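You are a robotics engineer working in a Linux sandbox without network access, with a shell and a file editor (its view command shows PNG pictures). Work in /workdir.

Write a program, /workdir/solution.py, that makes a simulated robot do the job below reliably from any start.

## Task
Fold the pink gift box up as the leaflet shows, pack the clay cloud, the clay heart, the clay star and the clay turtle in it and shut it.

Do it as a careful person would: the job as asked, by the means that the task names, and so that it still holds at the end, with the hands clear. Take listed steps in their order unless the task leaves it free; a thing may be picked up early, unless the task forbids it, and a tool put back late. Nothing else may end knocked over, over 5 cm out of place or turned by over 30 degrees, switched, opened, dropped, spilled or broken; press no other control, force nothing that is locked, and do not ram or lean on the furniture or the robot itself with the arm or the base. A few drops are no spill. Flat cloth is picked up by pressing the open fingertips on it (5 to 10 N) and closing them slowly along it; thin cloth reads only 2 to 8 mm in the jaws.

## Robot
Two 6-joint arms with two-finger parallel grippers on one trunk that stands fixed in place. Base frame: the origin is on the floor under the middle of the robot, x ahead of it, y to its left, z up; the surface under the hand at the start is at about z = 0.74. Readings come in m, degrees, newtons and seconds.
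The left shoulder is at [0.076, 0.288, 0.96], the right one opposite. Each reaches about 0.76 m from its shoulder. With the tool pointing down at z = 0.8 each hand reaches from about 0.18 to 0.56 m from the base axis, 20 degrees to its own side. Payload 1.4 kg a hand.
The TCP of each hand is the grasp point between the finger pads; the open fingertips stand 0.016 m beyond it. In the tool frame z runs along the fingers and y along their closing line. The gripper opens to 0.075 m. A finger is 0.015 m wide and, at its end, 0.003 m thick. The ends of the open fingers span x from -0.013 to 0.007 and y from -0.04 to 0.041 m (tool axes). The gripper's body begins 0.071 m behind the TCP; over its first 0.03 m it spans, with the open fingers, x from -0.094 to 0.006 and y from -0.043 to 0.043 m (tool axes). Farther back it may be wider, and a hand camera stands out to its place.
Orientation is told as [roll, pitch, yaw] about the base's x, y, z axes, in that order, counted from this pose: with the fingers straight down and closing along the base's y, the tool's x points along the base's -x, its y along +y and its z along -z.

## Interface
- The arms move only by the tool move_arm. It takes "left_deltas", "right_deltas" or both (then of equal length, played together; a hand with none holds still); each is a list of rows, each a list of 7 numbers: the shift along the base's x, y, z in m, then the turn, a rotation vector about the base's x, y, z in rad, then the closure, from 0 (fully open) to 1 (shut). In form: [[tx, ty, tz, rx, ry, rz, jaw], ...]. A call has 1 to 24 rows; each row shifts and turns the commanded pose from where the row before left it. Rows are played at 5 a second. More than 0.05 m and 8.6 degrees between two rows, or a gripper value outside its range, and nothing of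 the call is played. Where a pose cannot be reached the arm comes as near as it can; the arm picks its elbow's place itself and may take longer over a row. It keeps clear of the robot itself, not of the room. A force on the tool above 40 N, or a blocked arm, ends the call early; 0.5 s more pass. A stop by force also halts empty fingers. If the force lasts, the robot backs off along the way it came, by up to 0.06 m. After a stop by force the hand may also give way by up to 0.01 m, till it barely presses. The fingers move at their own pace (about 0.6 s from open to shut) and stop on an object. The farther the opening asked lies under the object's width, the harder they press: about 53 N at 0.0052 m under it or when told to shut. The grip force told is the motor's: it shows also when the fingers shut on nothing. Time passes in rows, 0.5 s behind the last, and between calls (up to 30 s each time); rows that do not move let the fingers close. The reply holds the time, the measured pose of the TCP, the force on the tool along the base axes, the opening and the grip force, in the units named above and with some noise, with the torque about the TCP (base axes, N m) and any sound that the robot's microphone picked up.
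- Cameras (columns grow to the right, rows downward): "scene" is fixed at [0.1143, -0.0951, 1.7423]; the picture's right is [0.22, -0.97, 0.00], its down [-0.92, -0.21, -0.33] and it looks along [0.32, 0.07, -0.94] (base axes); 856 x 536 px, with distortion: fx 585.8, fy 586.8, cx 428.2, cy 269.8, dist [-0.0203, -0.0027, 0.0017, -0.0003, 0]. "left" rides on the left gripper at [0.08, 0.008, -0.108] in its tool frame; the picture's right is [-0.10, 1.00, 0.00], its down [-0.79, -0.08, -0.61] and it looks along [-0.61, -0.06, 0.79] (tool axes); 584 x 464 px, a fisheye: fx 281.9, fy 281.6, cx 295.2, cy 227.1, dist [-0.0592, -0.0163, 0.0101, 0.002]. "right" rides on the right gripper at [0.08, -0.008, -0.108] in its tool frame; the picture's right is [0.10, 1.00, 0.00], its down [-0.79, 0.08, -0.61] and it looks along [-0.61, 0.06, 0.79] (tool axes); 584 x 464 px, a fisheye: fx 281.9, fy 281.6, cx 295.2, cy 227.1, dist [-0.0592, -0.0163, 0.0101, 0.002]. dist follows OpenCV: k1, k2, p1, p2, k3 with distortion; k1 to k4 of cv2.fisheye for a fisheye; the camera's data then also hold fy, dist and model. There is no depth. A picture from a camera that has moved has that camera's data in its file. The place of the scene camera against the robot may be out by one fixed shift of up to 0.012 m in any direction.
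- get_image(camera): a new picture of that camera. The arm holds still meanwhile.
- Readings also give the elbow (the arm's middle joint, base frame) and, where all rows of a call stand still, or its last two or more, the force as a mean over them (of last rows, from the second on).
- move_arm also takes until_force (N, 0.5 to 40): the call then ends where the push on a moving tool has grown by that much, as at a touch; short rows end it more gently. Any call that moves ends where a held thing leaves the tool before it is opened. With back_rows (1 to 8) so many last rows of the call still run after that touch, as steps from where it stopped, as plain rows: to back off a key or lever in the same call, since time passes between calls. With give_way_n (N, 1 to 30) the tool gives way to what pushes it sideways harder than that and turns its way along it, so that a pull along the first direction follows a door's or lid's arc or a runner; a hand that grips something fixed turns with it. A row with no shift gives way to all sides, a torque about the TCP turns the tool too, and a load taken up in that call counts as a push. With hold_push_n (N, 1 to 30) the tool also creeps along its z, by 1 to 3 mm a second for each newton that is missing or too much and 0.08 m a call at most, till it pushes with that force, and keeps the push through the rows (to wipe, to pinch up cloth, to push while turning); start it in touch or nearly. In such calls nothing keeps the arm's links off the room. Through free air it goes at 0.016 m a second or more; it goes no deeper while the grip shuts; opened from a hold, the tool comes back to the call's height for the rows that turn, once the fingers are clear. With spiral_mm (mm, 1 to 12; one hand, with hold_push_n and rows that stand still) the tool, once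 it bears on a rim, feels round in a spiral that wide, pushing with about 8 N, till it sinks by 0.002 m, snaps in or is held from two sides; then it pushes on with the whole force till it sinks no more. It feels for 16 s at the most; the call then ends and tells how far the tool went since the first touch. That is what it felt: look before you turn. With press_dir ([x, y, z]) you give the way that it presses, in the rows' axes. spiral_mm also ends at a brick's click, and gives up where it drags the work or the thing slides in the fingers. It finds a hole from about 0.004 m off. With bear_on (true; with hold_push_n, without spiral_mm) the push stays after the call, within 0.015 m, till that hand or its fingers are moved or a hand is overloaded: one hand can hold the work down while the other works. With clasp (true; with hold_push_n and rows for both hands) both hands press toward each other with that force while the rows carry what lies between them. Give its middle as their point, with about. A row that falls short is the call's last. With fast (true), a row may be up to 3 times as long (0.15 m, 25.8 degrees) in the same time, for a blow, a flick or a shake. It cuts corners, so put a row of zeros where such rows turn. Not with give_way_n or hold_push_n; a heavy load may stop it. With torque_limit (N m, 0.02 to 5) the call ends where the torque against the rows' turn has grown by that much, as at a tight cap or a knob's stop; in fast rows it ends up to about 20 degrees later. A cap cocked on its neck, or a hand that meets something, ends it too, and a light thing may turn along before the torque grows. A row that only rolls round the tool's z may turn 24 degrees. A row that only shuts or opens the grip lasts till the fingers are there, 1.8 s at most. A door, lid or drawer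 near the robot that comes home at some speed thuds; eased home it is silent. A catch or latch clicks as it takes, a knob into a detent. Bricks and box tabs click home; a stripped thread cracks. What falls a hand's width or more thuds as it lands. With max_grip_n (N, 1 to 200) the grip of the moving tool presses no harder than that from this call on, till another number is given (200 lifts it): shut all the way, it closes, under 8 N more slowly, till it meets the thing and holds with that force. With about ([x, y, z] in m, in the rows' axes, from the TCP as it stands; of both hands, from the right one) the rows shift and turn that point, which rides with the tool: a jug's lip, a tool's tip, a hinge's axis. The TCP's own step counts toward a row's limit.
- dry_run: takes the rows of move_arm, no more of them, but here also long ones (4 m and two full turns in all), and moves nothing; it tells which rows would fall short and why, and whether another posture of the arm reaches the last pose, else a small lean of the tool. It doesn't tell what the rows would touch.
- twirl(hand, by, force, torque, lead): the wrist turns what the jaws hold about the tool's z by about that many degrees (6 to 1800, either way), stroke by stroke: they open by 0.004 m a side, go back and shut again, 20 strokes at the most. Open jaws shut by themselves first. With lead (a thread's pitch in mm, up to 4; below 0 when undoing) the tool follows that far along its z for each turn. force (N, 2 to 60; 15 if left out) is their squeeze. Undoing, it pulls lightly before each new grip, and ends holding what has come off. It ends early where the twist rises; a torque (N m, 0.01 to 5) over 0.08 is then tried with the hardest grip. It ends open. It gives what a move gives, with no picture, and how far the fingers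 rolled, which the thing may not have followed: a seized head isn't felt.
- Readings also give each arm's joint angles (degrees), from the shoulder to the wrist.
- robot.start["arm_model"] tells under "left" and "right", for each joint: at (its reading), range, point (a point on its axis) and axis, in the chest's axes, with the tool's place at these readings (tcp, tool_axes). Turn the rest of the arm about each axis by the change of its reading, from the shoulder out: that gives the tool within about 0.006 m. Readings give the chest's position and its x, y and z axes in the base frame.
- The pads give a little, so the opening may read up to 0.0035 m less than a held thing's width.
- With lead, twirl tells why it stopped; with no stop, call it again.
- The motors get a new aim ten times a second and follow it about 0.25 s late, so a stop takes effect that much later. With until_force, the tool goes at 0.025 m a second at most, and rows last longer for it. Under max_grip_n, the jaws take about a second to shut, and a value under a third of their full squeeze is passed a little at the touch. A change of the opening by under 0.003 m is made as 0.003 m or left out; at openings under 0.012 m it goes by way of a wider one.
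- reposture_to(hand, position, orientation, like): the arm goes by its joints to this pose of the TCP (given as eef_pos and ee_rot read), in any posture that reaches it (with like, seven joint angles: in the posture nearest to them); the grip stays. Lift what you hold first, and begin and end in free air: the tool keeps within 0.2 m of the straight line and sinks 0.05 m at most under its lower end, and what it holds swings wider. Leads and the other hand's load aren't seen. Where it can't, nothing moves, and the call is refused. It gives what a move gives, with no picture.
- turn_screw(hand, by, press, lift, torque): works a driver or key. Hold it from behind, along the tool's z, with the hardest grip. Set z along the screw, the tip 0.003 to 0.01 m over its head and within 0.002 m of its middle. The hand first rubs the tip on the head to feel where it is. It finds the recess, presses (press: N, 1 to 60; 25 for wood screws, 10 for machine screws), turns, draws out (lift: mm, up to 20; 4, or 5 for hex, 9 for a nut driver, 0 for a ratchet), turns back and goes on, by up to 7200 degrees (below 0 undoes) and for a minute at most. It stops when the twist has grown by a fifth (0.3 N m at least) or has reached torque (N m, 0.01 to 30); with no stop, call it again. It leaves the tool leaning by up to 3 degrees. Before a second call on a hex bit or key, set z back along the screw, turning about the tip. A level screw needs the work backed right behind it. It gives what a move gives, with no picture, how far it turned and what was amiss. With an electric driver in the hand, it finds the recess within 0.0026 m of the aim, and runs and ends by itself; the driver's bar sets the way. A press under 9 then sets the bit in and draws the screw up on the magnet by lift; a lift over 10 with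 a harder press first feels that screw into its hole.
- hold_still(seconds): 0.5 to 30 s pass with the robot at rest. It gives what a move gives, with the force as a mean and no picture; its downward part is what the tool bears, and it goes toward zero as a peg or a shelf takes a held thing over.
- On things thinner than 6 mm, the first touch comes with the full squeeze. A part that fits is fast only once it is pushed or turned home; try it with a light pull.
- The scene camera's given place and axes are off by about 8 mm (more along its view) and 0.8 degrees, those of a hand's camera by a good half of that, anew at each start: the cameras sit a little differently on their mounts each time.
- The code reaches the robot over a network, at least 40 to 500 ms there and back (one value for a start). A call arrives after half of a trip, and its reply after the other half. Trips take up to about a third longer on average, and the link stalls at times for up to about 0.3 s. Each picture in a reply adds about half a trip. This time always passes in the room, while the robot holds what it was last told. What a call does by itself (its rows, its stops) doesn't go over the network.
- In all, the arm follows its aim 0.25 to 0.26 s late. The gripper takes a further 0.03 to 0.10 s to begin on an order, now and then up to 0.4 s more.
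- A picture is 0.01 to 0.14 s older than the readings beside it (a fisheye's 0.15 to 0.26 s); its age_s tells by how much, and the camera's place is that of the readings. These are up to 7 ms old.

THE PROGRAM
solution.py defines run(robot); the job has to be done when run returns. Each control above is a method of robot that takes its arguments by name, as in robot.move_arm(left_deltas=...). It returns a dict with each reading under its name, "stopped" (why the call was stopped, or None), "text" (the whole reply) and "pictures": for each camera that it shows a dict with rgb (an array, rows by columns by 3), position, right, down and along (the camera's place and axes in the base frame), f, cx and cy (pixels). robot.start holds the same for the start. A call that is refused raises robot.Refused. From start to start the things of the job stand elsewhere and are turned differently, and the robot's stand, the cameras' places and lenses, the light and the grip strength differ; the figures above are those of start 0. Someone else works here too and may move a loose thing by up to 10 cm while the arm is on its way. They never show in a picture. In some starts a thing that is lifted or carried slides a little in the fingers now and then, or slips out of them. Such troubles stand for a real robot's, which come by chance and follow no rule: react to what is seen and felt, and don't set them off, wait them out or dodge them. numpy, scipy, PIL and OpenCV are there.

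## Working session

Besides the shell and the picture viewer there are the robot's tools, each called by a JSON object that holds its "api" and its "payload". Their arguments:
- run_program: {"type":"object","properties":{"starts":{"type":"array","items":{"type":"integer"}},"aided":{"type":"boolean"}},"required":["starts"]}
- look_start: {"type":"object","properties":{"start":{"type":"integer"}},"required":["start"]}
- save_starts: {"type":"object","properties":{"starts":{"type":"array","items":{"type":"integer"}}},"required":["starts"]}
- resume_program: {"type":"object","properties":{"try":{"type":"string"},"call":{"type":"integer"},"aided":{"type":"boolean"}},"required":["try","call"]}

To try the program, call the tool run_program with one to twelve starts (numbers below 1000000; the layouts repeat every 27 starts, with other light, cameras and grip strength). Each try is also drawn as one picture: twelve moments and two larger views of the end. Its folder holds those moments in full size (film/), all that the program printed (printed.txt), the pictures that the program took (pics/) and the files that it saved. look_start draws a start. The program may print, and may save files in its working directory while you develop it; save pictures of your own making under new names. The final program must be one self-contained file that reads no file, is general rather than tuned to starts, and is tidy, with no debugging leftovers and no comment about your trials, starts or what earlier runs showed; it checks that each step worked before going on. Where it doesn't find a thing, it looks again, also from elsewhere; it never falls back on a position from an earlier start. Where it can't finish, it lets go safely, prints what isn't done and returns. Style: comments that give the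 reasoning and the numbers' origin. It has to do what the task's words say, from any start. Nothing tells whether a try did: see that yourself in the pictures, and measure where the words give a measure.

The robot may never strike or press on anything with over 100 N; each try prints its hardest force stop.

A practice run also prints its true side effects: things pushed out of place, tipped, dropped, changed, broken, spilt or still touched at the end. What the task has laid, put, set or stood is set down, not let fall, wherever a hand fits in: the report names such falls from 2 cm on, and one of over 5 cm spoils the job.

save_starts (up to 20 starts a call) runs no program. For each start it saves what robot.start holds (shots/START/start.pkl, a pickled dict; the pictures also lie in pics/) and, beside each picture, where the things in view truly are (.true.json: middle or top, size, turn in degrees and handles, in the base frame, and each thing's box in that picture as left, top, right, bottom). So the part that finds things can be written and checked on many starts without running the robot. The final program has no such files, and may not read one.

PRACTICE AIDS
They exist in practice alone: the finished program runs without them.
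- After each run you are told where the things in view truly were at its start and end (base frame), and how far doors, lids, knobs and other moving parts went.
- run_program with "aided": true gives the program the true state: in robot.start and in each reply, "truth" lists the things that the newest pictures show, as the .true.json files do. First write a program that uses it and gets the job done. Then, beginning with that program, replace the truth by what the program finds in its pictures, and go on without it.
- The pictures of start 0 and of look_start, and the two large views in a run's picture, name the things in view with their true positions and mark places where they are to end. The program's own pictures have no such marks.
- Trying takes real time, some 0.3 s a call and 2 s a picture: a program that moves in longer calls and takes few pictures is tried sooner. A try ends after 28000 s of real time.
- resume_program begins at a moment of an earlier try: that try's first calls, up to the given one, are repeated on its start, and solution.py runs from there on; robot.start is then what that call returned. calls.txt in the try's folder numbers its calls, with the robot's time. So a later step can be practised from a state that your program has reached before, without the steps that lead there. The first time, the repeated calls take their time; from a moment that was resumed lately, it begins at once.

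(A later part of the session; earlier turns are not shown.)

```bash
cd /workdir; cat src/g_job.py; cat dev/x_log.py
```

```text
# ---------------------------------------------------------------------------
# The figures, and the job as a whole
# ---------------------------------------------------------------------------
FIGURES = ("cloud", "heart", "star", "turtle")
YAWS = np.arange(0, 360, 15)
LOAD = [(0, 0, 0.004, 0.015)]  # a figure between the fingers, as a ball
LEANS = (0, 7, 14)  # a dome tends to squirt out of jaws that lean, so a lean costs much
FIGURE_GRIP = 12
WALLS = np.array([0.07, 0.072])  # half the room inside the box


def grasps(places, yaws, lean):
    """Poses that have the middle of the pads at a figure's flanks, and the fingers' lowest corner on the table."""
    sin, cos = sincos(yaws)
    behind = np.interp(lean, [0, 54], [0.011, -0.002]) * np.column_stack([cos, sin, 0 * sin])
    return upright((places - behind) * [1, 1, 0] + TABLE * UP, yaws, lean) @ shift([-0.006, 0, 0])


def raised(tool, height):
    """A hand that leans far is near the end of its reach, so it also draws back as it rises."""
    level = tool[..., :3, 2] * [1, 1, 0]
    return shift(height * (UP - level * np.interp(norm(level), [0.45, 0.7], [0, 0.7])[..., None])) @ tool


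def over(tool):
    """The camera is to see the figure from above, also when the hand leans."""
    return raised(tool, np.interp(tool[2, 2], [-1, -0.6], [0.05, 0.095]))


class Packer(Folder):
    def __init__(self, robot):
        super().__init__(robot)
        self.left_end = self.right_end = None  # between these the table is known to bear a figure
        self.aside = None  # beyond this y a figure is out of the card's way
        self.left_lying = set()  # figures for which there is no better place
        self.set_down = set(FIGURES)  # all but those that have slipped out of a hand since

    def best_pose(self, arm, name, tools, opening, costs):
        """Of these poses at the table, the best one, and its score."""
        margins = np.min([self.margin(arm, raised(tools, height)) for height in (0.01, 0.07)]
                         + [(arm.spare(tools) + 2) / 15], 0)
        hand, figures, best = hand_balls(opening), self.figure_balls(name), (-np.inf, None)
        other = self.other(arm)
        parked = other.balls(other.solve(parking(other))[0])
        for index in np.argsort(np.where(margins > 0, costs - margins, np.inf))[:200]:
            if margins[index] <= 0 or margins[index] - costs[index] <= best[0]:
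                break
            balls = arm.balls(arm.solve(tools[index])[0], hand)
            margin = min(margins[index], apart(balls, figures) / 0.008 + 0.5 + 4 * self.fickle, apart(balls, parked) / 0.04 - 1.5,
                         (self.from_room(balls[:, :3]) - balls[:, 3]).min() / 0.02,
                         self.card.clearance(balls[balls[:, 2] - balls[:, 3] > TABLE + 0.012]) / 0.009)
            if margin > 0 and margin - costs[index] > best[0]:
                best = margin - costs[index], tools[index]
        return best

    def plan_drag(self, name):
        """A hand, its pose with the fingertips on the figure's far flank, and the way to pull."""
        place, others = self.figures[name].place, self.figure_balls(name)
        arm = min(self.arms, key=lambda arm: norm((place - arm.chain.foot)[:2]))
        out = np.degrees(np.arctan2(*(place - arm.chain.foot)[1::-1]))
        pulls = []
        for angle, length in itertools.product(range(-170, 181, 10), np.arange(0.04, 0.3, 0.02)):
            end = place - length * about(UP, out + angle) @ AHEAD
            path = np.column_stack([np.linspace(place, end, 12)[1:], np.full(11, Figure.radius)])
            if self.right_end < end[1] < self.wall - 0.04 and end[0] > 0.24:
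                crowded = max(0, -self.card.clearance(path)) + max(0, -apart(path, others)) \
                    + 0.2 * max(0, 0.02 - apart(path[-1:], others))
                # An upright hand reaches 0.44 m with ease, and keeps off the stand from x = 0.3 on.
                amiss = max(0, norm((end - arm.chain.foot)[:2]) - 0.44) + 3 * max(0, 0.3 - end[0])
                pulls.append((6 * amiss + abs(angle) / 250 + length + 90 * crowded + self.fickle * self.chance.random(),
                              angle, length))
        _, angle, length = min(pulls, default=(0, 0, 0.04))
        # At the very end of reach the camera would touch the table first, unless the hand rolls.
        leans, rolls, shares, beyond = np.array(list(itertools.product(
            range(12, 66, 4), (0, -25, 25, -50, 50), (0, 0.5, 1), (0.022, 0.014, 0.008, 0.003, -0.002)))).T
        pull, headings = -length * about(UP, out + angle) @ AHEAD, out + shares * angle
        tips = place - beyond[:, None] * unit(pull)
        tools = upright(tips, headings + rolls, leans, headings + 180) @ shift([-0.006, 0, 0])
        costs = 40 * (0.022 - beyond) + np.abs(rolls) / 200 + leans / 150 + (1 - shares) * abs(angle) / 200
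        costs[self.margin(arm, shift(pull) @ raised(tools, 0.01)) < 0] = np.inf
        tool = self.best_pose(arm, name, tools, 0.014, costs)[1]
        if tool is None:
            raise Trouble(f"no way to reach the {name}")
        return arm, tool, pull

    def look_at(self, name, plan, opening):
        """Goes over the figure as plan(arms) tells, looks, and follows it if it is elsewhere; gives the last plan."""
        arm, tool, more = plan(self.arms)
        self.park(self.other(arm))
        for number in range(4):
            before = self.figures[name].place
            self.travel(arm, over(tool), opening)
            self.figures[name].spread = 0.05
            if name not in self.look(arm, strict=False):
                raise Trouble(f"the {name} is not where it was seen")
            if number and norm(self.figures[name].place - before) < 0.012:
                return arm, shift(self.figures[name].place - before) @ tool, more
            arm, tool, more = plan([arm])
            if norm(gap(over(tool), arm.tool) * [1, 1, 1, 0.03, 0.03, 0.03]) < 0.03:
                return arm, tool, more
        raise Trouble(f"the {name} does not stay where it was seen")

    def drag(self, name):
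        """Rakes a figure nearer. Two fingertips a little apart keep it between them; a rolled hand uses them shut."""
        arm, tool, pull = self.look_at(name, lambda arms: self.plan_drag(name), 0.045)
        self.move({arm: Aim(raised(tool, 0.028), opening=0.014 * (abs(tool[2, 1]) < 0.1))}, rest=1)
        self.settle(arm, 0.002)
        self.loosely(arm, [Aim(shift(0.015 * UP) @ tool), Aim(tool, -2.5 * UP)], step=0.006, rest=2)
        pulling = 1.5 * unit(pull) - 2.5 * UP
        self.loosely(arm, [Aim(tool, pulling), Aim(shift(pull) @ tool, pulling)], step=0.008)
        self.figures[name].place[:2] += pull[:2]
        self.figures[name].spread = 0.05
        end = shift(pull) @ tool
        self.loosely(arm, [Aim(shift(0.03 * UP) @ end), Aim(over(end), opening=0.045)])
        self.believe(self.card, 0.005)
        self.look(arm, strict=False)

    def plan_grasp(self, name, arm, lean):
        figure = self.figures[name]
        turns = np.abs((YAWS - np.degrees(np.arctan2(*-arm.tool[1::-1, 0])) + 180) % 360 - 180) / 900
        costs = [figure.awkwardness(yaw) for yaw in YAWS] + turns + self.fickle * self.chance.random(len(YAWS))
        return self.best_pose(arm, name, grasps(figure.place, YAWS, lean), 0.07, costs)

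    def plan_carry(self, name, spots, costs, arms):
        """A hand, a grasp, and where it sets the figure down; it leans alike both times, so the figure lands flat."""
        places, yaws, plans = np.repeat(spots, len(YAWS[::2]), 0), np.tile(YAWS[::2], len(spots)), []
        for arm, lean in itertools.product(arms, LEANS):
            first, grasp = self.plan_grasp(name, arm, lean)
            if grasp is not None:
                second, down = self.best_pose(arm, name, grasps(places, yaws, lean), 0.048,
                                              np.repeat(costs, len(YAWS[::2])))
                if down is not None:
                    plans.append((first + second - lean / 14, arm, grasp, down))
        if not plans:
            raise Trouble(f"no way to carry the {name}")
        return max(plans, key=lambda plan: plan[0])[1:]

    def carry(self, name, targets):
        """Takes a figure to the best of the spots that targets() gives with their costs."""
        def within_reach():
            return max(self.plan_grasp(name, arm, lean)[0] - lean / 14 for arm in self.arms for lean in LEANS) > -0.5

        for left in range(6, -1, -1):
            try:
                if within_reach() or not left:
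                    arm, grasp, down = self.look_at(name, lambda arms: self.plan_carry(name, *targets(), arms), 0.07)
                    break
            except Trouble:
                # A near look may show that it is just too far out after all.
                if within_reach() or not left:
                    raise
            self.drag(name)
        self.move({arm: Aim(raised(grasp, 0.022))}, rest=1)
        self.settle(arm, 0.002)
        self.touch_down(arm, grasp)
        self.taken.add(name)
        self.set_down.discard(name)
        try:
            self.jaws(arm, 0, max_grip_n=FIGURE_GRIP)
            self.wait(0.7)
            self.check_figure(arm, name)
            self.move({arm: Aim(raised(grasp, 0.03))})
            self.check_figure(arm, name)
            inside = self.in_box(down[:3, 3])
            self.travel(arm, raised(down, 0.07 if inside else 0.03), load=LOAD)
            self.check_figure(arm, name)
            self.settle(arm, 0.003)
            self.touch_down(arm, shift(CARD * inside * UP) @ down)
            self.jaws(arm, min(OPEN, arm.opening + 0.014))
            self.set_down.add(name)
        finally:
            self.taken.discard(name)
            self.figures[name].place[:2], self.figures[name].spread = apply(arm.tool, TIP)[:2], 0.05
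        self.move({arm: [Aim(raised(down, 0.025)), Aim(over(down))]})
        self.look(arm, strict=False)

    def touch_down(self, arm, tool):
        """The figures are domes, and are held only at their very foot; so the fingertips stay pressed on the table."""
        self.loosely(arm, [Aim(raised(tool, 0.008)), Aim(tool), Aim(tool, -4 * UP)], step=0.004, rest=1)

    @staticmethod
    def check_figure(arm, name):
        if not 0.012 < arm.opening < 0.06:
            raise Trouble(f"the {name} is not in the {arm.name} hand")

    def in_box(self, place):
        return self.locked and (np.abs(apply(inverse(self.card.frame), place)[:2]) < WALLS).all()

    def put_aside(self, name):
        """The card needs the whole middle of the table. A hand takes the figure as far to the left as it can."""
        def targets():
            spots = np.array(list(itertools.product(np.arange(0.24, 0.5, 0.025), np.arange(
                self.left_end, self.figures[name].place[1] + 0.03, -0.025), [TABLE + FIGURE_HEIGHT / 2]))).reshape(-1, 3)
            others = cdist(spots, self.figure_balls(name)[:, :3]).min(1, initial=1)
            card = np.array([self.card.clearance(np.array([[*spot, 0]])) for spot in spots])
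            # Short of the left end, any place will do from which the left hand can take it on; also the box's floor.
            on_floor = (np.abs(apply(inverse(self.card.frame), spots)[:, :2]) < 0.05).all(1)
            spots = spots[(others > 0.062) & ((card > 0.04) | on_floor) & (self.from_room(spots) > 0.055)]
            if not len(spots):
                self.left_lying.add(name)
                raise Trouble(f"no free place for the {name}")
            onward = 4 * np.maximum(0, norm((spots - self.left.chain.foot)[:, :2]) - 0.42)
            there = spots[:, 1] > self.aside + 0.02
            return spots, np.where(there, 3 * (self.left_end - spots[:, 1]), 0.65 + onward) + spots[:, 0]

        targets()
        self.carry(name, targets)

    def pack(self, name):
        shape = self.shape()
        corners = np.array([(x, y, FIGURE_HEIGHT / 2) for x in (-0.028, 0.03) for y in (-0.031, 0.031)])
        if not any(self.in_box(figure.place) for figure in self.figures.values()):
            arm = self.arms[int(self.figures[name].place[1] < 0)]
            ways = [Way(arm, upright(np.array([[0, -0.03, 0.01], [0, 0.03, 0.01], [0, 0, 0.09]]), yaw, lean), [shape] * 3,
                        0.045, ["floor"]) for yaw in range(0, 360, 30) for lean in (0, 12)]
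            self.bring(self.choose(ways, slides=self.any_slides()))
        self.let_go()

        def targets():
            spots = np.array([corner + [x, y, 0] for corner in corners for x in (-0.007, 0, 0.007) for y in (-0.007, 0, 0.007)])
            spots = apply(self.card.frame, spots)
            others = cdist(spots, self.figure_balls(name)[:, :3]).min(1, initial=1)
            # The corners far from the hand are filled first, and well out, so that room is left for the rest.
            costs = 2 * (spots - self.card.frame[:3, 3]) @ unit(self.figures[name].place - self.card.frame[:3, 3]) \
                - 12 * norm((spots - self.card.frame[:3, 3])[:, :2]) + 40 * np.maximum(0, 0.055 - others)
            return spots[others > 0.04], costs[others > 0.04]

        self.carry(name, targets)


class Job(Packer):
    def views(self, arm):
        """Poses from which a hand sees the table from several sides, and then whatever stands at its back."""
        s = arm.side
        return [upright([0.4, 0.12 * s, 0.93], 0, 20), upright([0.38, 0.13 * s, 0.85], -65 * s, 20),
                upright([0.4, 0.08 * s, 0.86], 0, 35, 90 * s), upright([0.4, 0.05 * s, 0.86], -20 * s, 0),
                upright([0.42, 0.08 * s, 0.98], 12 * s, 52), upright([0.42, 0.3 * s, 0.98], -8 * s, 52)]

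    def survey(self):
        """Finds blank, figures and leaflet. The blank's known cut also shows how the arms' readings err."""
        self.park(*self.arms)
        pictures = [self.picture(None)]
        for arm in self.arms:
            for tool in self.views(arm):
                self.travel(arm, tool, OPEN)
                pictures.append(self.picture(arm))
            self.park(arm)
            self.mount_camera(arm, [picture for picture in pictures if picture.arm is arm])
        self.find_blank(pictures[:2] + pictures[7:] + pictures[2:7])
        for picture in pictures:
            self.spot_figures(picture)
        self.bounds(self.find_leaflet(pictures))

    def bounds(self, printed):
        """Room and table go at least as far to the left as the things on it, and the leaflet's print."""
        seen = [figure.place[1] + 0.06 for figure in self.figures.values()]
        room = max(*seen, *printed[:, 1], self.card.rims()[:, 1].max() + 0.03)
        self.wall, self.left_end = max(self.wall, room), min(0.41, room - 0.06)
        self.aside = min(0.27, self.left_end - 0.09)
        self.right_end = min(min(seen) - 0.065, self.card.rims()[:, 1].min() - 0.025)

    def withdraw(self):
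        """Takes the load off both hands, lowers the card or a figure to what is under it, and lets everything go."""
< truncated lines 266-273 >
...lf.move({arm: Aim(shift((TABLE - apply(arm.tool, TIP)[2]) * UP) @ arm.tool)}, until_force=8)
            with contextlib.suppress(Trouble):
                if arm.wanted_opening < arm.opening - 0.001 or apply(arm.tool, TIP)[2] < TABLE + 0.07 \
                        or self.card and self.card.clearance(arm.balls()) < 0.012:
                    self.open_and_leave(arm)
                arm.rebase()

    def next_step(self):
        """What the card and the figures call for next, in the leaflet's order: its name, the deed, and its creases."""
        if self.card is None:
            return "finding the things", self.survey, []
        angles = self.card.angles
        if not self.taken and len(self.figures) < len(FIGURES):
            return "finding the figures", self.look_round, []
        if max(angles.values()) < 10:
            for name in sorted(self.figures, key=lambda name: -self.figures[name].place[1]):
                if self.figures[name].place[1] < self.aside and name not in self.left_lying:
                    return f"putting the {name} aside", lambda: self.put_aside(name), []
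        if not self.locked:
            low, high = sorted(SIDES, key=angles.get)
            if angles[high] < 45 and angles[low] < SCOOPED:
                return "raising the first side", self.first_side, SIDES
            if angles[low] < 68:
                name = low if angles[high] >= 68 else high
                return f"raising the {name}", lambda: self.side(name), SIDES
        flat_back = angles["back"] < 20 and max(angles[name] for name in WINGS) < 45
        ears = [name for name in FOLDS if name.endswith("ear") and angles[name] < (83 if "back" in name else 66)]
        if ears and flat_back:
            return f"folding {len(ears)} ears", lambda: self.ears(ears), ears
        if not self.locked:
            if angles["front"] < 20:
                return "raising the front", self.raise_front, ["front"]
            return "rolling the front over", self.front, ["front", "rim", "inner"]
        if not self.taken:
            if flat_back:
                return "raising the back", self.back, ["back"]
            for name in WINGS:
                if angles[name] < (86 if angles["flap"] < 45 else 75):
                    return f"bending the {name}", lambda: self.wing(name), [name, "back", "lid"]
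            if angles["flap"] < 60:
                return "bending the flap", self.flap, ["flap", "back", "lid"]
            for name in sorted(self.figures, key=lambda name: self.figures[name].place[1]):
                if not self.in_box(self.figures[name].place) or name not in self.set_down:
                    return f"packing the {name}", lambda: self.pack(name), []
            self.taken = set(FIGURES)
        if angles["back"] + angles["lid"] < INSIDE - 3:
            return "shutting the lid", self.shut, ["back", "lid", "flap"]
        if angles["back"] + angles["lid"] < 177:
            return "pressing the lid home", self.press_lid, ["back", "lid"]
        return None

    def work(self):
        """Does the job; gives the step that could not be done, if any."""
        tries, failures = collections.Counter(), collections.Counter()
        while step := self.next_step():
            name, deed, creases = step
            if tries[name] >= 10 or failures[name] >= 7:
                return name
            self.fickle = 0.12 * min(failures[name], 4)
            tries[name] += 1
            try:
                deed()
            except Trouble as trouble:
                failures[name] += 1
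                print(f"Trouble in {name}: {trouble}")
                self.withdraw()
                if self.card:
                    self.believe(self.card, 0.02, creases, 30)
                    with contextlib.suppress(Trouble):
                        self.look_round()
        return None


def run(robot):
    job = Job(robot)
    undone = job.work()
    job.withdraw()
    with contextlib.suppress(Trouble):
        job.park(*job.arms)
    print(f"Not done: {undone}, and what follows it." if undone else "The box is folded, packed and shut.")


# ---- development logging ----
import pickle, builtins, os, traceback, time
np.set_printoptions(suppress=True,linewidth=200,precision=3)
GUARD=globals().get('GUARD',True); LOG=globals().get('LOG','log.txt'); STOP=globals().get('STOP',None); RESUME=globals().get('RESUME',None); SAVE=globals().get('SAVE','')
def log(*a): builtins.print(*a,file=open(LOG,'a'))
def print(*a):
    log(*a)
    if LOG=='log.txt': builtins.print(' '.join(map(str,a))[:130])
TRUE_={'front wall':'front','wall top':'rim','inner wall':'inner','back wall':'back','lid flap':'flap','left lid wing':'left wing','right lid wing':'right wing'}
def short(k): return ''.join(w[0] for w in k.split()) if ' ' in k else k
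def parse(T):
    out={'angles':{},'figs':{}}
    for t in T or ():
        n=t['name']
        if n=='pink gift box': out['place']=np.array([*t['centre'][:2],(t['yaw']+270)%360-180]); out['tilt']=t['tilt']
        elif n.startswith('clay'): out['figs'][n[5:]]=np.array(t['centre']); out.setdefault('yaws',{})[n[5:]]=(t['yaw'],t.get('tilt'))
        elif 'now' in t: out['angles'][TRUE_.get(n[14:],n[14:])]=t['now']
    return out
class Counted:
    def __init__(s,robot,n=0): s.r=robot; s.n=n; s.start=robot.start; s.Refused=robot.Refused; s.clock=0; s.truth=None; s.moves=[]; s.job=None
    def __getattr__(s,k):
        def f(**kw):
            s.n+=1; r=getattr(s.r,k)(**kw); s.clock=r.get('clock',s.clock)
            if k=='get_image': s.truth=r.get('truth'); s.pic={a:b for a,b in r['pictures'][kw['camera']].items() if a!='rgb' or SAVE}
            elif k!='dry_run':
                ex={a:b for a,b in r.items() if not a.startswith(('left_','right_','chest','left joints','right joints')) and a not in('text','clock','truth','pictures','stops so far') and not a.startswith(('stopped in','head pan','hardest press')) and b}
                if ex: log('   !!',s.n,str(ex)[:300])
                fr=[f.name for f in traceback.extract_stack()[:-1] if f.name not in('play','move','work','run','<lambda>','f','<module>')][-3:]
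                s.moves.append(dict(n=s.n,clock=s.clock,by=fr,r={a:b for a,b in r.items() if a.startswith(('left_','right_'))},card=s.job.card and (s.job.card.frame,s.job.card.angles),aim={a.name:(a.aim.tool,a.force,a.point,a.wanted_opening,a.offsets) for a in s.job.arms}))
            return r
        return f
LOOKS=[]
_picture=Sight.picture
def picture(s,arm,pic=None):
    p=_picture(s,arm,pic); r=s.robot; p.truth=parse(r.truth)
    p.entry=dict(n=r.n,cam=arm.name if arm else 'scene',pic=r.pic,truth=p.truth,arms={a.name:(a.joints,a.goal,a.offsets,a.mount,a.opening,a.wanted_opening) for a in s.arms}); LOOKS.append(p.entry); return p
Sight.picture=picture
def errors(s,T):
    d=flat_place(s.card.frame)-T.get('place',flat_place(s.card.frame)); d[2]=(d[2]+180)%360-180
    return d,{k:s.card.angles[k]-v for k,v in T['angles'].items()}
_fit=Sight.fit_all; FITS=[]
def fit(s,*a): FITS.append(_fit(s,*a)); return FITS[-1]
Sight.fit_all=fit
_study=Sight.study
def study(s,ps,*a):
    p=ps[0]; p.entry['prior']=(s.state.copy(),s.covariance.copy()); p.entry['held']=bool(s.holder); p.entry['with']=[q.entry['n'] for q in ps]; FITS.clear(); ok=_study(s,ps,*a); T=dict(angles={})
    for q in ps[::-1]: T['angles'].update(q.truth['angles']); T.update({k:v for k,v in q.truth.items() if k!='angles'})
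    d,da=errors(s,T); p.entry['post']=s.state.copy(); f=max(FITS,key=lambda f:f.score)
    log('   look',s.robot.n,''.join(q.entry['cam'][0] for q in ps),'BAD' if not ok else 'ok' if f.good else 'fair','%d/%d'%(f.right,f.wrong),*(['x%d'%len(FITS)] if len(FITS)>1 else []),(d*[1e3,1e3,1]).round().astype(int),*(['tilt',T['tilt']] if T.get('tilt',0)>1 else []),' '.join('%s=%.0f%+.0f'%(short(k),T['angles'][k],v) for k,v in da.items() if abs(v)>4.5))
    return ok
Sight.study=study
_choose=Worker.choose
def choose(s,*a,**k):
    t=time.time(); p=_choose(s,*a,**k); w,h=p.way,p.helper
    log('   plan',getattr(w,'name',''),w.arm.name,flat_place(p.frame).round(2),'score %.2f'%p.score,h and (h.wall,round(h.cost,2)),'%.1fs'%(time.time()-t)); return p
Worker.choose=choose
_allows=Worker.robot_allows
def allows(s,*a):
    ok=_allows(s,*a)
    if not ok: log('   refused by dry run')
    return ok
Worker.robot_allows=allows
def peek(s,arm,tag):
    s.robot.get_image(camera=arm.name if arm else 'scene'); T=parse(s.robot.truth); LOOKS.append(dict(n=s.robot.n,cam=arm.name if arm else 'scene',pic=s.robot.pic,truth=T,arms={a.name:(a.joints,a.goal,a.offsets,a.mount,a.opening,a.wanted_opening) for a in s.arms}))
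    d,da=errors(s,T); log('   peek',s.robot.n,tag,(d*[1e3,1e3,1]).round().astype(int),'tilt',T.get('tilt'),' '.join('%s=%.0f'%(short(k),v) for k,v in sorted(T['angles'].items()) if abs(v)>3))
if globals().get('PEEK'):
    def wrap(cls,name,when):
        f=getattr(cls,name)
        def g(s,*a,**k):
            if name=='wait':
                f(s,*a,**k)
                if a[0]>=DWELL: peek(s,s.holder and s.other(s.holder.arm) if 'crease' in [x.name for x in traceback.extract_stack()] else s.holder and s.holder.arm,'dwell')
                return
            peek(s,a[0],name); return f(s,*a,**k)
        setattr(cls,name,g)
    wrap(Worker,'clamp',0); wrap(Rig,'wait',1)
if globals().get('STEERPEEK'):
    _steer=Rig.steer
    def steer(s,arm,*a,**k):
        f=_steer(s,arm,*a,**k); peek(s,arm,'steer'); return f
    Rig.steer=steer
    _loosely=Rig.loosely
    def loosely(s,arm,*a,**k):
        _loosely(s,arm,*a,**k)
        if traceback.extract_stack()[-2].name=='lock': peek(s,arm,'squeeze op %.1f g %.1f'%(arm.opening*1e3,arm.grip))
    Rig.loosely=loosely
    _off=Worker.lift_off
    def off(s,arm):
        if traceback.extract_stack()[-2].name in('lock','shut'): peek(s,arm,'off')
        _off(s,arm)
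    Worker.lift_off=off
    _leave=Worker.open_and_leave
    def leave(s,arm):
        if 'front' in [x.name for x in traceback.extract_stack()]: peek(s,arm,'leave')
        _leave(s,arm)
    Worker.open_and_leave=leave
if globals().get('MOVEPEEK'):
    _move=Rig.move
    def move(s,paths,*a,**k):
        _move(s,paths,*a,**k); st=[x.name for x in traceback.extract_stack()[-3:-1]]
        if st[1] in MOVEPEEK or st[1]=='loosely' and st[0] in MOVEPEEK: peek(s,None,'move')
    Rig.move=move
_check=Packer.check_figure
def check(s,arm,name):
    T=parse(s.robot.truth); line=traceback.extract_stack()[-2].lineno; first=getattr(s,'lastcheck',1e9)>=line; s.lastcheck=line
    if first and name in T['figs']:
        y=np.degrees(np.arctan2(*arm.tool[1::-1,1])); s.graspline='   grasp %d %s %s rel %.0f lean %.0f tilt %s at %s tipz %.1f op'%(s.robot.n,name,arm.name,(y-T['yaws'][name][0])%180,np.degrees(np.arccos(-arm.tool[2,2])),T['yaws'][name][1],(apply(inverse(arm.tool),T['figs'][name])*1e3).round(1),(apply(arm.tool,TIP)[2]-TABLE)*1e3)
    elif first: s.graspline='   grasp ?'
    log(s.graspline if first else '      then','%.1f g %.0f'%(arm.opening*1e3,arm.grip)); _check(arm,name)
Packer.check_figure=check
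_rebase=Arm.rebase
def rebase(s):
    miss=gap(s.chain.forward(s.goal)[0],s.reading)
    if norm(miss*[1,1,1,.2,.2,.2])>.008: log('   rebase',JOB.robot.n,s.name,(miss[:3]*1e3).round(),np.degrees(miss[3:]).round(1))
    _rebase(s)
Arm.rebase=rebase
_withdraw=Job.withdraw; TROUBLES=[]
def withdraw(s):
    e=sys.exc_info()
    if e[2]: TROUBLES.append(1); log('   at',s.robot.n,[(f.name,f.lineno) for f in traceback.extract_tb(e[2])[1:]])
    _withdraw(s)
Job.withdraw=withdraw
import sys
_next=Job.next_step
def dump(s): pickle.dump(dict(looks=LOOKS,moves=s.robot.moves),open(SAVE+'log.pkl','wb'))
def next_step(s):
    step=_next(s); r=s.robot; T=parse(r.truth)
    if s.card:
        log('  state',flat_place(s.card.frame).round(3),' '.join('%s=%.0f'%(short(k),a) for k,a in s.card.angles.items() if abs(a)>3))
        if step and ('aside' in step[0] or 'pack' in step[0] or 'first' in step[0]):
            for e in LOOKS: T['figs'].update(e['truth']['figs'])
            log('  figs',' '.join('%s %s%s'%(k,(f.place[:2]*1e3).round().astype(int),((f.place-T['figs'].get(k,f.place))[:2]*1e3).round().astype(int)) for k,f in s.figures.items()))
        if len(LOOKS)==13 and not RESUME: log('  survey',(errors(s,LOOKS[0]['truth'])[0]*[1e3,1e3,1]).round(),'leaflet',s.leaflet and (np.array([s.leaflet[1][0],[s.leaflet[1][0,0],s.leaflet[1][1,1]]])@s.leaflet[0]).ravel().round(2),'left_end %.2f'%s.left_end,[np.degrees(a.offsets).round(1).tolist() for a in s.arms])
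    log('STEP',r.n,'t=%.0f'%r.clock,step and step[0]); dump(s)
    s.robot=None; pickle.dump(s,open(SAVE+'job%d.pkl'%r.n,'wb')) if not SAVE else None; s.robot=r
    if STOP and step and STOP(s,r,step[0]): print('DEV STOP before',step[0]); raise SystemExit_
    return step
Job.next_step=next_step
class Loader(pickle.Unpickler):
    def find_class(s,m,n): return globals()[n] if n in('Job','Arm','Chain','Card','Figure','Way','Stance') else super().find_class(m,n)
def _reduce(s):
    return dict.fromkeys,([],),None
class Saver(pickle.Pickler):
    def persistent_id(s,o): return o.__name__ if isinstance(o,type) and o.__name__ in('Job','Arm','Chain','Card','Figure','Way','Stance') else None
Loader.persistent_load=lambda s,n: globals()[n]
_dump=pickle.dump
class pickle_:
    load=staticmethod(lambda f: Loader(f).load()); dump=staticmethod(lambda o,f: Saver(f).dump(o))
pickle=pickle_
_init=Job.__init__
def init(s,robot):
    global RESUME
    if isinstance(RESUME,list):
        def dist(c):
            L=[m for m in pickle.load(open('/workdir/runs/%s/log.pkl'%c[0],'rb'))['moves'] if m['n']<=c[1]][-1]
            return abs(L['clock']-robot.start['clock'])/100+sum(norm(np.subtract(L['r'][k],robot.start[k])) for k in('left_eef_pos','right_eef_pos'))*10
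        RESUME=min(RESUME,key=dist); log('resumed',RESUME)
    if RESUME:
        s.__dict__.update(pickle.load(open('/workdir/runs/%s/job%d.pkl'%RESUME,'rb')).__dict__); s.robot=Counted(robot,RESUME[1])
        s.fickle=0
        for a in s.arms if not getattr(s,'mid',None) else (): a.doubts=[1,1/2,1/3]
    else: _init(s,Counted(robot))
    s.robot.job=s; globals()['JOB']=s
Job.__init__=init
_lock=Folder.lock
def lock(s,arm,stance):
    r=s.robot; s.mid=(arm,stance); log('MID',r.n); s.robot=None
    if not SAVE: pickle.dump(s,open('job%d.pkl'%r.n,'wb'))
    s.robot=r; s.mid=None; _lock(s,arm,stance)
Folder.lock=lock
_next2=Job.next_step
def next2(s):
    if getattr(s,'mid',None): m=s.mid; return 'rolling the front over',lambda: s.lock(*m),['front','rim','inner']
    return _next2(s)
Job.next_step=next2
_run=run
class SystemExit_(Exception): pass
def run(robot):
    try: _run(robot)
    except SystemExit_: pass
    except Exception: print(traceback.format_exc()[-1200:])
    dump(JOB)
if globals().get('NOPACK'):
    _next3=Job.next_step
    def next3(s):
        if s.card and s.locked and s.card.angles['flap']>60: s.taken=set(FIGURES)
        return _next3(s)
    Job.next_step=next3
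```

```bash
cd /workdir; cat src/d_sight.py | head -300
```

```text
# ---------------------------------------------------------------------------
# Seeing. One Kalman filter holds the card's place and creases together with
# the errors of the arms' readings and of the cameras' places. It is fed with
# the edges of the pink card, which each picture is searched for near where
# the filter expects them.
# ---------------------------------------------------------------------------
PLACE, CREASES = slice(0, 3), slice(3, 17)
TILT = slice(59, 62)  # a hand that holds the light card may lift and tip it a little
# For each hand: lasting errors of the joints, errors of this posture only, and the camera's mount.
ERRORS = {"left": slice(17, 35), "right": slice(35, 53), "scene": slice(53, 59)}
POSTURE = np.radians([0.12, 0.15, 0.15, 0.35, 0.35, 0.35])
HAND_SPREAD = [*np.radians([1.8, 1.2, 1.2, 3.3, 3, 3]), *POSTURE, *[0.0013] * 3, *[0.006] * 3]
SPREAD = np.array([0.015, 0.015, 0.07, *[0.004] * 14, *HAND_SPREAD * 2, *[0.008] * 3, *[0.014] * 3, *[1e-4] * 3])
FIGURE_HEIGHT = 0.018
TABLE_HUE = np.array([0.1, 0, -0.1])  # log of its colours over green; the cameras' casts add up to 0.08
EDGE_ON = 0.1  # sine of the angle under which a panel is too thin to show its colour
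# Where creases may have come to rest when their step went wrong; those that are worked together are tried together.
RESTS = {("front", "rim", "inner"): [(0, 0, 0), (22, 0, 0), (45, 0, 0), (45, 30, 20), (55, 60, 55), (90, 85, 95)],
         ("back", "lid"): [(0, 0), (18, 0), (35, 0), (50, 0), (20, 45), (45, 25), (45, 50), (70, 70), (88, 90)]}
RESTS |= {(name,): [-8, 15, 40, 65, 88] for name in FOLDS if name not in sum(RESTS, ())}
TRAY = [name for name in FOLDS if name.endswith(("side", "front ear", "front", "rim", "inner"))]  # square once locked


def lineage(name):
    return [name] + lineage(PANELS[name].parent) if name else []


CARRIED_BY = np.array([[fold in lineage(name) for fold in FOLDS] for name in NAMES])


def sample(image, pixels, outside):
    return cv2.remap(image.astype("float32"), pixels.astype("float32"), None, cv2.INTER_LINEAR, borderValue=outside)


def balanced(rgb):
    """Takes a camera's colour cast out: most of what is light and nearly grey is the table, whose hue is known."""
    light = rgb[::4, ::4].reshape(-1, 3) + 4
    light = light[light.max(1) > 0.5 * np.percentile(light, 88)]
    hues = np.log(light / light[:, 1:2]) - TABLE_HUE
    plain = hues[(np.abs(hues) < 0.15).all(1)]
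    return rgb * np.exp(-np.median(plain, 0), dtype="float32") if len(plain) > 500 else rgb


def twists(axes, pivots):
    """For turns about these axes: the turn, and the speed of the point at the origin."""
    return np.hstack([axes, np.cross(pivots, axes)])


class Picture(View):
    """A picture sorted into pink, unknown (the robot is in the way) and the rest."""

    def __init__(self, picture, arm, blockers):
        super().__init__(picture)
        self.arm, self.joints = arm, arm and arm.joints
        self.errors = ERRORS[arm.name if arm else "scene"]
        rgb = balanced(cv2.GaussianBlur(self.rgb.astype("float32"), (0, 0), 0.8))
        self.magenta = rgb @ np.float32([1, -2, 1])
        red, green, blue = np.moveaxis(np.log(rgb + 4), -1, 0)
        # In log colour, red + blue - 2 green is 0.39 on the card and 0 on the table; blue - red is 0.22 on the cloud.
        vivid = np.ptp(rgb, axis=-1) > 14
        self.colours = {"heart": vivid & (red - green > 0.95), "star": vivid & (green - blue > 0.65) & (red > green),
                        "turtle": vivid & (green - red > 0.2) & (green - blue > 0.2),
                        "cloud": (rgb[..., 2] - rgb[..., 0] > 7) & (blue - red > 0.1) & (green - blue < 0.1)}
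        self.pink = vivid & (red + blue - 2 * green > 0.22) & (red - green > 0.18) & ~self.colours["heart"]
        self.bright = bright = rgb.max(-1)
        coloured = self.pink | np.any(list(self.colours.values()), 0)
        self.dark = (bright < 0.36 * np.percentile(bright, 88)) & ~coloured
        arms, near = np.zeros((2, *bright.shape), "uint8")
        for *place, radius in moved(blockers, inverse(self.frame)):
            if place[2] > 0.03:
                scale = self.focal[0] / (norm(place) if self.fisheye else place[2])
                for mask, more in ((arms, 0.012), (near, 0.05)):
                    cv2.circle(mask, tuple(map(int, self.project(np.array(place)))), int((radius + more) * scale), 1, -1)
        # Deep shadow is as dark as the robot, which in a hand's picture fills the part from the fingertips down.
        near[int(self.project(apply(inverse(arm.mount), TIP))[1]) - 35 if arm else 0:] = 1
        border = ndimage.binary_dilation(ndimage.binary_opening(bright < 8, iterations=3), iterations=6)
        self.unknown = self.dark & (near > 0) | (arms > 0) & ~coloured | border

    def fingertips(self, expected):
        """The pixels of the two open fingertips: the top of the black that rises from below."""
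        found = []
        for centre in expected:
            steps = np.arange(-30, 30, 0.25)
            patch = sample(self.rgb[..., 0], centre + np.stack(np.meshgrid(steps, steps), -1), 0)
            parts = ndimage.label(patch < np.percentile(patch, [2, 70]).mean())[0]
            rows, columns = np.nonzero(parts == np.bincount(parts[-1], parts[-1] > 0).argmax())
            found.append(centre + [steps[columns[rows < rows.min() + 8]].mean(), steps[rows.min()]])
        return np.array(found)


class Edges:
    """Where a picture should show pink card end: against the room, or at a cut edge, which shows grey."""

    def __init__(self, card, camera, picture):
        eye, frames = camera[:3, 3], card.onto[EDGE_PANEL]
        face = CARD * (apply(card.into, eye)[EDGE_PANEL, 2] > CARD / 2)
        local = EDGE_POINT + np.where(EDGE_CUT, face, CARD / 2)[:, None] * UP
        points = np.einsum("nij,nj->ni", frames[:, :3, :3], local) + frames[:, :3, 3]
        normals = np.einsum("nij,nj->ni", frames[:, :3, :3], EDGE_NORMAL)
        rays, far = unit(points - eye), norm(points - eye)
        tangents = np.cross(frames[:, :3, 2], normals)
        across = unit(np.cross(tangents, rays))
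        across *= np.sign(dot(across, normals))[:, None]
        points = points + across * (CARD / 2 * ~EDGE_CUT)[:, None]  # a crease is round

        def pixels(points):
            return picture.project(apply(inverse(camera), points))

        centres = pixels(points)
        outward = unit(pixels(points + 1e-4 * tangents) - centres + 1e-9)[:, ::-1] * [1, -1]
        scale = dot(pixels(points + 1e-4 * across) - centres, outward) / 1e-4  # pixels for each m
        outward, scale = outward * np.sign(scale)[:, None], np.abs(scale) + 1e-6
        aside = across * (0.003 + 2.5 / scale.clip(100))[:, None]
        inside, outside = card.ranges(eye, points - aside), card.ranges(eye, points + aside)
        grey = CARD * np.maximum(0, -dot(normals, rays)) * EDGE_CUT * scale
        facing = np.abs(dot(frames[:, :3, 2], rays))
        shown = ((card.ranges(eye, points) > 1 - 0.004 / far) & ((outside == np.inf) | (grey > 1.6))
                 & ((inside < np.inf) | (facing < EDGE_ON) & (grey > 1.6))
                 & ((points - eye) @ camera[:3, 2] > 0.25 * far)
                 & (centres > 2).all(1) & (centres < np.array(picture.pink.shape[::-1]) - 3).all(1))
        self.picture, self.panels, self.free = picture, EDGE_PANEL[shown], outside[shown] == np.inf
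        self.centres, self.outward, self.scale, self.grey = centres[shown], outward[shown], scale[shown], grey[shown]
        self.facing = facing[shown]
        self.levers = np.hstack([np.cross(points, across), across])[shown] * self.scale[:, None]

    def along(self, image, steps, outside=0):
        return sample(image, self.centres[:, None] + steps[..., None] * self.outward[:, None], outside)

    def find(self, widths):
        """For each point, how many pixels farther out the likeliest end of pink lies; nan if there is none."""
        picture, most = self.picture, int(2.5 * widths.max()) + 2
        steps = np.arange(-most, most + 1.0)
        drop = self.along(picture.magenta, steps - 1) - self.along(picture.magenta, steps + 1)
        share = drop / np.maximum(self.along(picture.magenta, steps - 2.5), 15)
        beyond = steps + self.grey[:, None] + 4
        fits = ((drop >= np.maximum(np.roll(drop, 1, 1), np.roll(drop, -1, 1))) & (share > 0.2)
                & (self.along(picture.pink, steps - 2.5) > 0.6) & (self.along(picture.unknown, beyond, 1) < 0.4)
                & ((self.along(picture.pink, beyond) < 0.4) | ~self.free[:, None]))
        # A panel seen edge-on shows no colour; it is a dark line, which can be told only against a light ground.
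        rise = self.along(picture.bright, beyond - 3) - self.along(picture.bright, beyond - 5)
        darker = rise / np.maximum(self.along(picture.bright, beyond), 15)
        line = ((rise >= np.maximum(np.roll(rise, 1, 1), np.roll(rise, -1, 1))) & (darker > 0.15)
                & (self.along(picture.pink | picture.unknown, beyond, 1) < 0.4) & (self.along(picture.unknown, beyond - 9) < 0.4))
        edge_on = (self.facing < EDGE_ON) & self.free
        drop, share, fits = np.where(edge_on[:, None], [rise, darker, line], [drop, share, fits])
        scores = fits * np.minimum(share, 0.45) * np.exp(-0.5 * (steps / widths[:, None]) ** 2)
        rows, best = np.arange(len(scores)), scores[:, 1:-1].argmax(1) + 1
        before, peak, after = (drop[rows, best + k] for k in (-1, 0, 1))
        fine = np.clip(0.5 * (before - after) / (before - 2 * peak + after - 1e-6), -0.5, 0.5)
        return np.where(scores[rows, best] > 0.01, steps[best] + fine, np.nan)

    def verdict(self):
        """How many points the picture bears out, and how many it belies."""
        slack = 2.5 + 0.0015 * self.scale
        steps = np.column_stack([-slack, slack + self.grey + 1])
        pink = self.along(self.picture.pink, steps) > 0.5
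        known = self.along(self.picture.unknown, steps, 1) < 0.5
        met = np.abs(self.find(np.full(len(slack), 2.5))) < slack
        wrong = known[:, 0] & ~pink[:, 0] & (self.facing > 0.2) | self.free & pink[:, 1]
        lineless = ~self.free & pink.all(1) & (self.grey > 2.5)
        return met.sum(), (wrong & ~met).sum() + 0.5 * (lineless & ~met).sum()


class Figure:
    """A clay figure as seen: its middle, the ground that it covers around that, and how unsure its place is."""
    radius = 0.024

    def __init__(self, place, ground, spread):
        self.place, self.ground, self.spread = place, ground, spread

    def awkwardness(self, yaw):
        """For jaws that close across this yaw: it is best to take it where it is narrow and its flanks are parallel."""
        along, across = (self.ground @ about(UP, yaw))[:, :2].T
        widths = [np.ptp(across[np.abs(along - middle) < 0.004]) if (np.abs(along - middle) < 0.004).any() else 0
                  for middle in (-0.005, 0.005)]
        return (max(widths) + abs(widths[0] - widths[1])) / 0.1


class Fit(collections.namedtuple("Fit", "right wrong state covariance")):
    """A state of the filter, and how many points of the card's edges the pictures bear out and belie."""

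    @property
    def score(self):
        return self.right - 2 * self.wrong

    @property
    def good(self):
        return self.wrong <= 0.14 * self.right + 2

    @property
    def fair(self):
        """Panels seen edge-on belie some points even at their true place."""
        return self.wrong <= 0.33 * self.right + 4


class Sight(Rig):
    def __init__(self, robot):
        super().__init__(robot)
        self.state, self.covariance = np.zeros(len(SPREAD)), np.diag(SPREAD ** 2)
        self.card = None
        self.figures = {}
        self.taken = set()  # names of the figures that are in a hand or packed, and not looked for
        self.leaflet = None
        self.wall = 0.45  # the table's left end may stand at a wall; the left arm's foot needs this much room
        self.holder = None  # how a hand holds the card by a wall, if one does

    @property
    def locked(self):
        """Whether the inner wall's tabs have gone into the floor."""
        return "click" in self.heard

    @staticmethod
    def card_of(state, flat=False):
        height, *tilt = state[TILT] * (not flat)
        frame = pose(turn([*tilt, 0]) @ about(UP, np.degrees(state[2])), [*state[:2], TABLE + height])
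        return Card(frame, dict(zip(FOLDS, np.degrees(state[CREASES]))))

    def camera(self, picture, state=None):
        """The camera's true pose, and how it moves with each of its errors."""
        errors = (self.state if state is None else state)[picture.errors]
        if picture.arm:
            chain = picture.arm.chain
            tool, points, axes = chain.forward(picture.joints + errors[:6] + errors[6:12])
            moves = [twists(axes, np.array([chain.foot, *points, points[3]]))] * 2
            # The fingertips are seen, so the camera's mount can only be turned about them.
            pivot, mount = tool @ shift(TIP), shift(-TIP) @ picture.arm.mount
        else:
            pivot, mount, moves = picture.frame, np.eye(4), []
        axes = pivot[:3, :3].T
        moves += [np.hstack([0 * axes, axes]), twists(axes, pivot[:3, 3])]
        return pivot @ pose(turn(errors[-3:]), errors[-6:-3]) @ mount, np.vstack(moves)

    def fit(self, picture, mean, covariance):
        """Iterated Kalman update; the search for edges narrows from round to round."""
        state, prior = mean.copy(), np.linalg.inv(covariance)
        for number in range(10):
            card, (camera, moves) = self.card_of(state), self.camera(picture, state)
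            edges = Edges(card, camera, picture)
            if len(edges.panels) < 5:
                return Fit(0, 0, mean, covariance)
            hinges = np.array([card.axes(name) for name in FOLDS])
            slopes = np.zeros((len(edges.panels), len(state)))
            shifts, turns = edges.levers[:, 3:], edges.levers @ twists(np.eye(3), card.frame[:3, 3]).T
            slopes[:, PLACE] = np.column_stack([shifts[:, :2], turns[:, 2]])
            slopes[:, TILT] = np.column_stack([shifts[:, 2], turns[:, :2]])
            slopes[:, CREASES] = edges.levers @ twists(-hinges[:, :3, 1], hinges[:, :3, 3]).T * CARRIED_BY[edges.panels]
            slopes[:, picture.errors] = -edges.levers @ moves.T
            widths = np.clip(np.sqrt(dot(slopes @ covariance, slopes)).clip(max=22) * 1.3 * 0.68 ** number, 1.6, None)
            misses = edges.find(widths)
            found, misses, step = np.isfinite(misses), np.nan_to_num(misses), 0 * state
            # Neighbouring points share their errors, so each counts as three times as unsure as it is.
            noise = 9 * (0.6 ** 2 + (0.0006 * edges.scale) ** 2) + widths ** 2
            for _ in range(4):
                weights = found / noise / (1 + ((misses - slopes @ step) / widths) ** 2) ** 2
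                information = prior + slopes.T * weights @ slopes
                step = np.linalg.solve(information, slopes.T @ (weights * misses) + prior @ (mean - state))
            state = state + step
        return Fit(*Edges(self.card_of(state), self.camera(picture, state)[0], picture).verdict(),
                   state, np.linalg.inv(information))

    def fit_all(self, pictures, state, covariance):
        """One picture after the other; nothing is learnt from those that do not fit."""
        fits = []
        for picture in pictures:
            if picture.arm:
                state, covariance = self.reset(picture.errors.start + np.arange(6, 12), 0, POSTURE, state, covariance)
            fits.append(self.fit(picture, state, covariance))
            if fits[-1].fair:
                state, covariance = fits[-1][2:]
        return Fit(sum(fit.right for fit in fits), sum(fit.wrong for fit in fits), state, covariance)

    def reset(self, index, value, spread, state=None, covariance=None):
        """The filter's state with some of its parts known anew."""
        state = (self.state if state is None else state).copy()
        covariance = (self.covariance if covariance is None else covariance).copy()
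        index = np.arange(len(state))[index]
        covariance[index], covariance[:, index] = 0, 0
        state[index], covariance[index, index] = value, np.square(spread)
        return state, covariance

    def seeds(self, pictures, around, far, turned):
        """The few places within this distance and turn that put most of the card on pink."""
        shape = Card(np.eye(4), self.card.angles if self.card else None)
        points = np.vstack([apply(shape.frames[name], 0.8 * panel.rim[::2] + 0.2 * panel.rim.mean(0))
                            for name, panel in PANELS.items()])
        steps = np.linspace(-far, far, 25)
        places = around + np.array(list(itertools.product(steps, steps, np.arange(-turned, turned + 1, 6))))
        scores = np.zeros(len(places))
        for picture in pictures:
            worth = cv2.GaussianBlur(np.where(picture.pink, 1.0, -1.5 * ~picture.unknown), (0, 0), 4)
            frames = inverse(self.camera(picture)[0]) @ place_at(*places.T)
            for part in np.array_split(np.arange(len(places)), 1 + len(places) // 3000):
                scores[part] += sample(worth, picture.project(apply(frames[part], points)), 0).sum(1)
        found = []
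        for _ in range(3):
            found.append(places[scores.argmax()])
            scores[norm((places - found[-1]) / [0.03, 0.03, 15]) < 1] = -np.inf
        return [place * [1, 1, np.pi / 180] for place in found]
```

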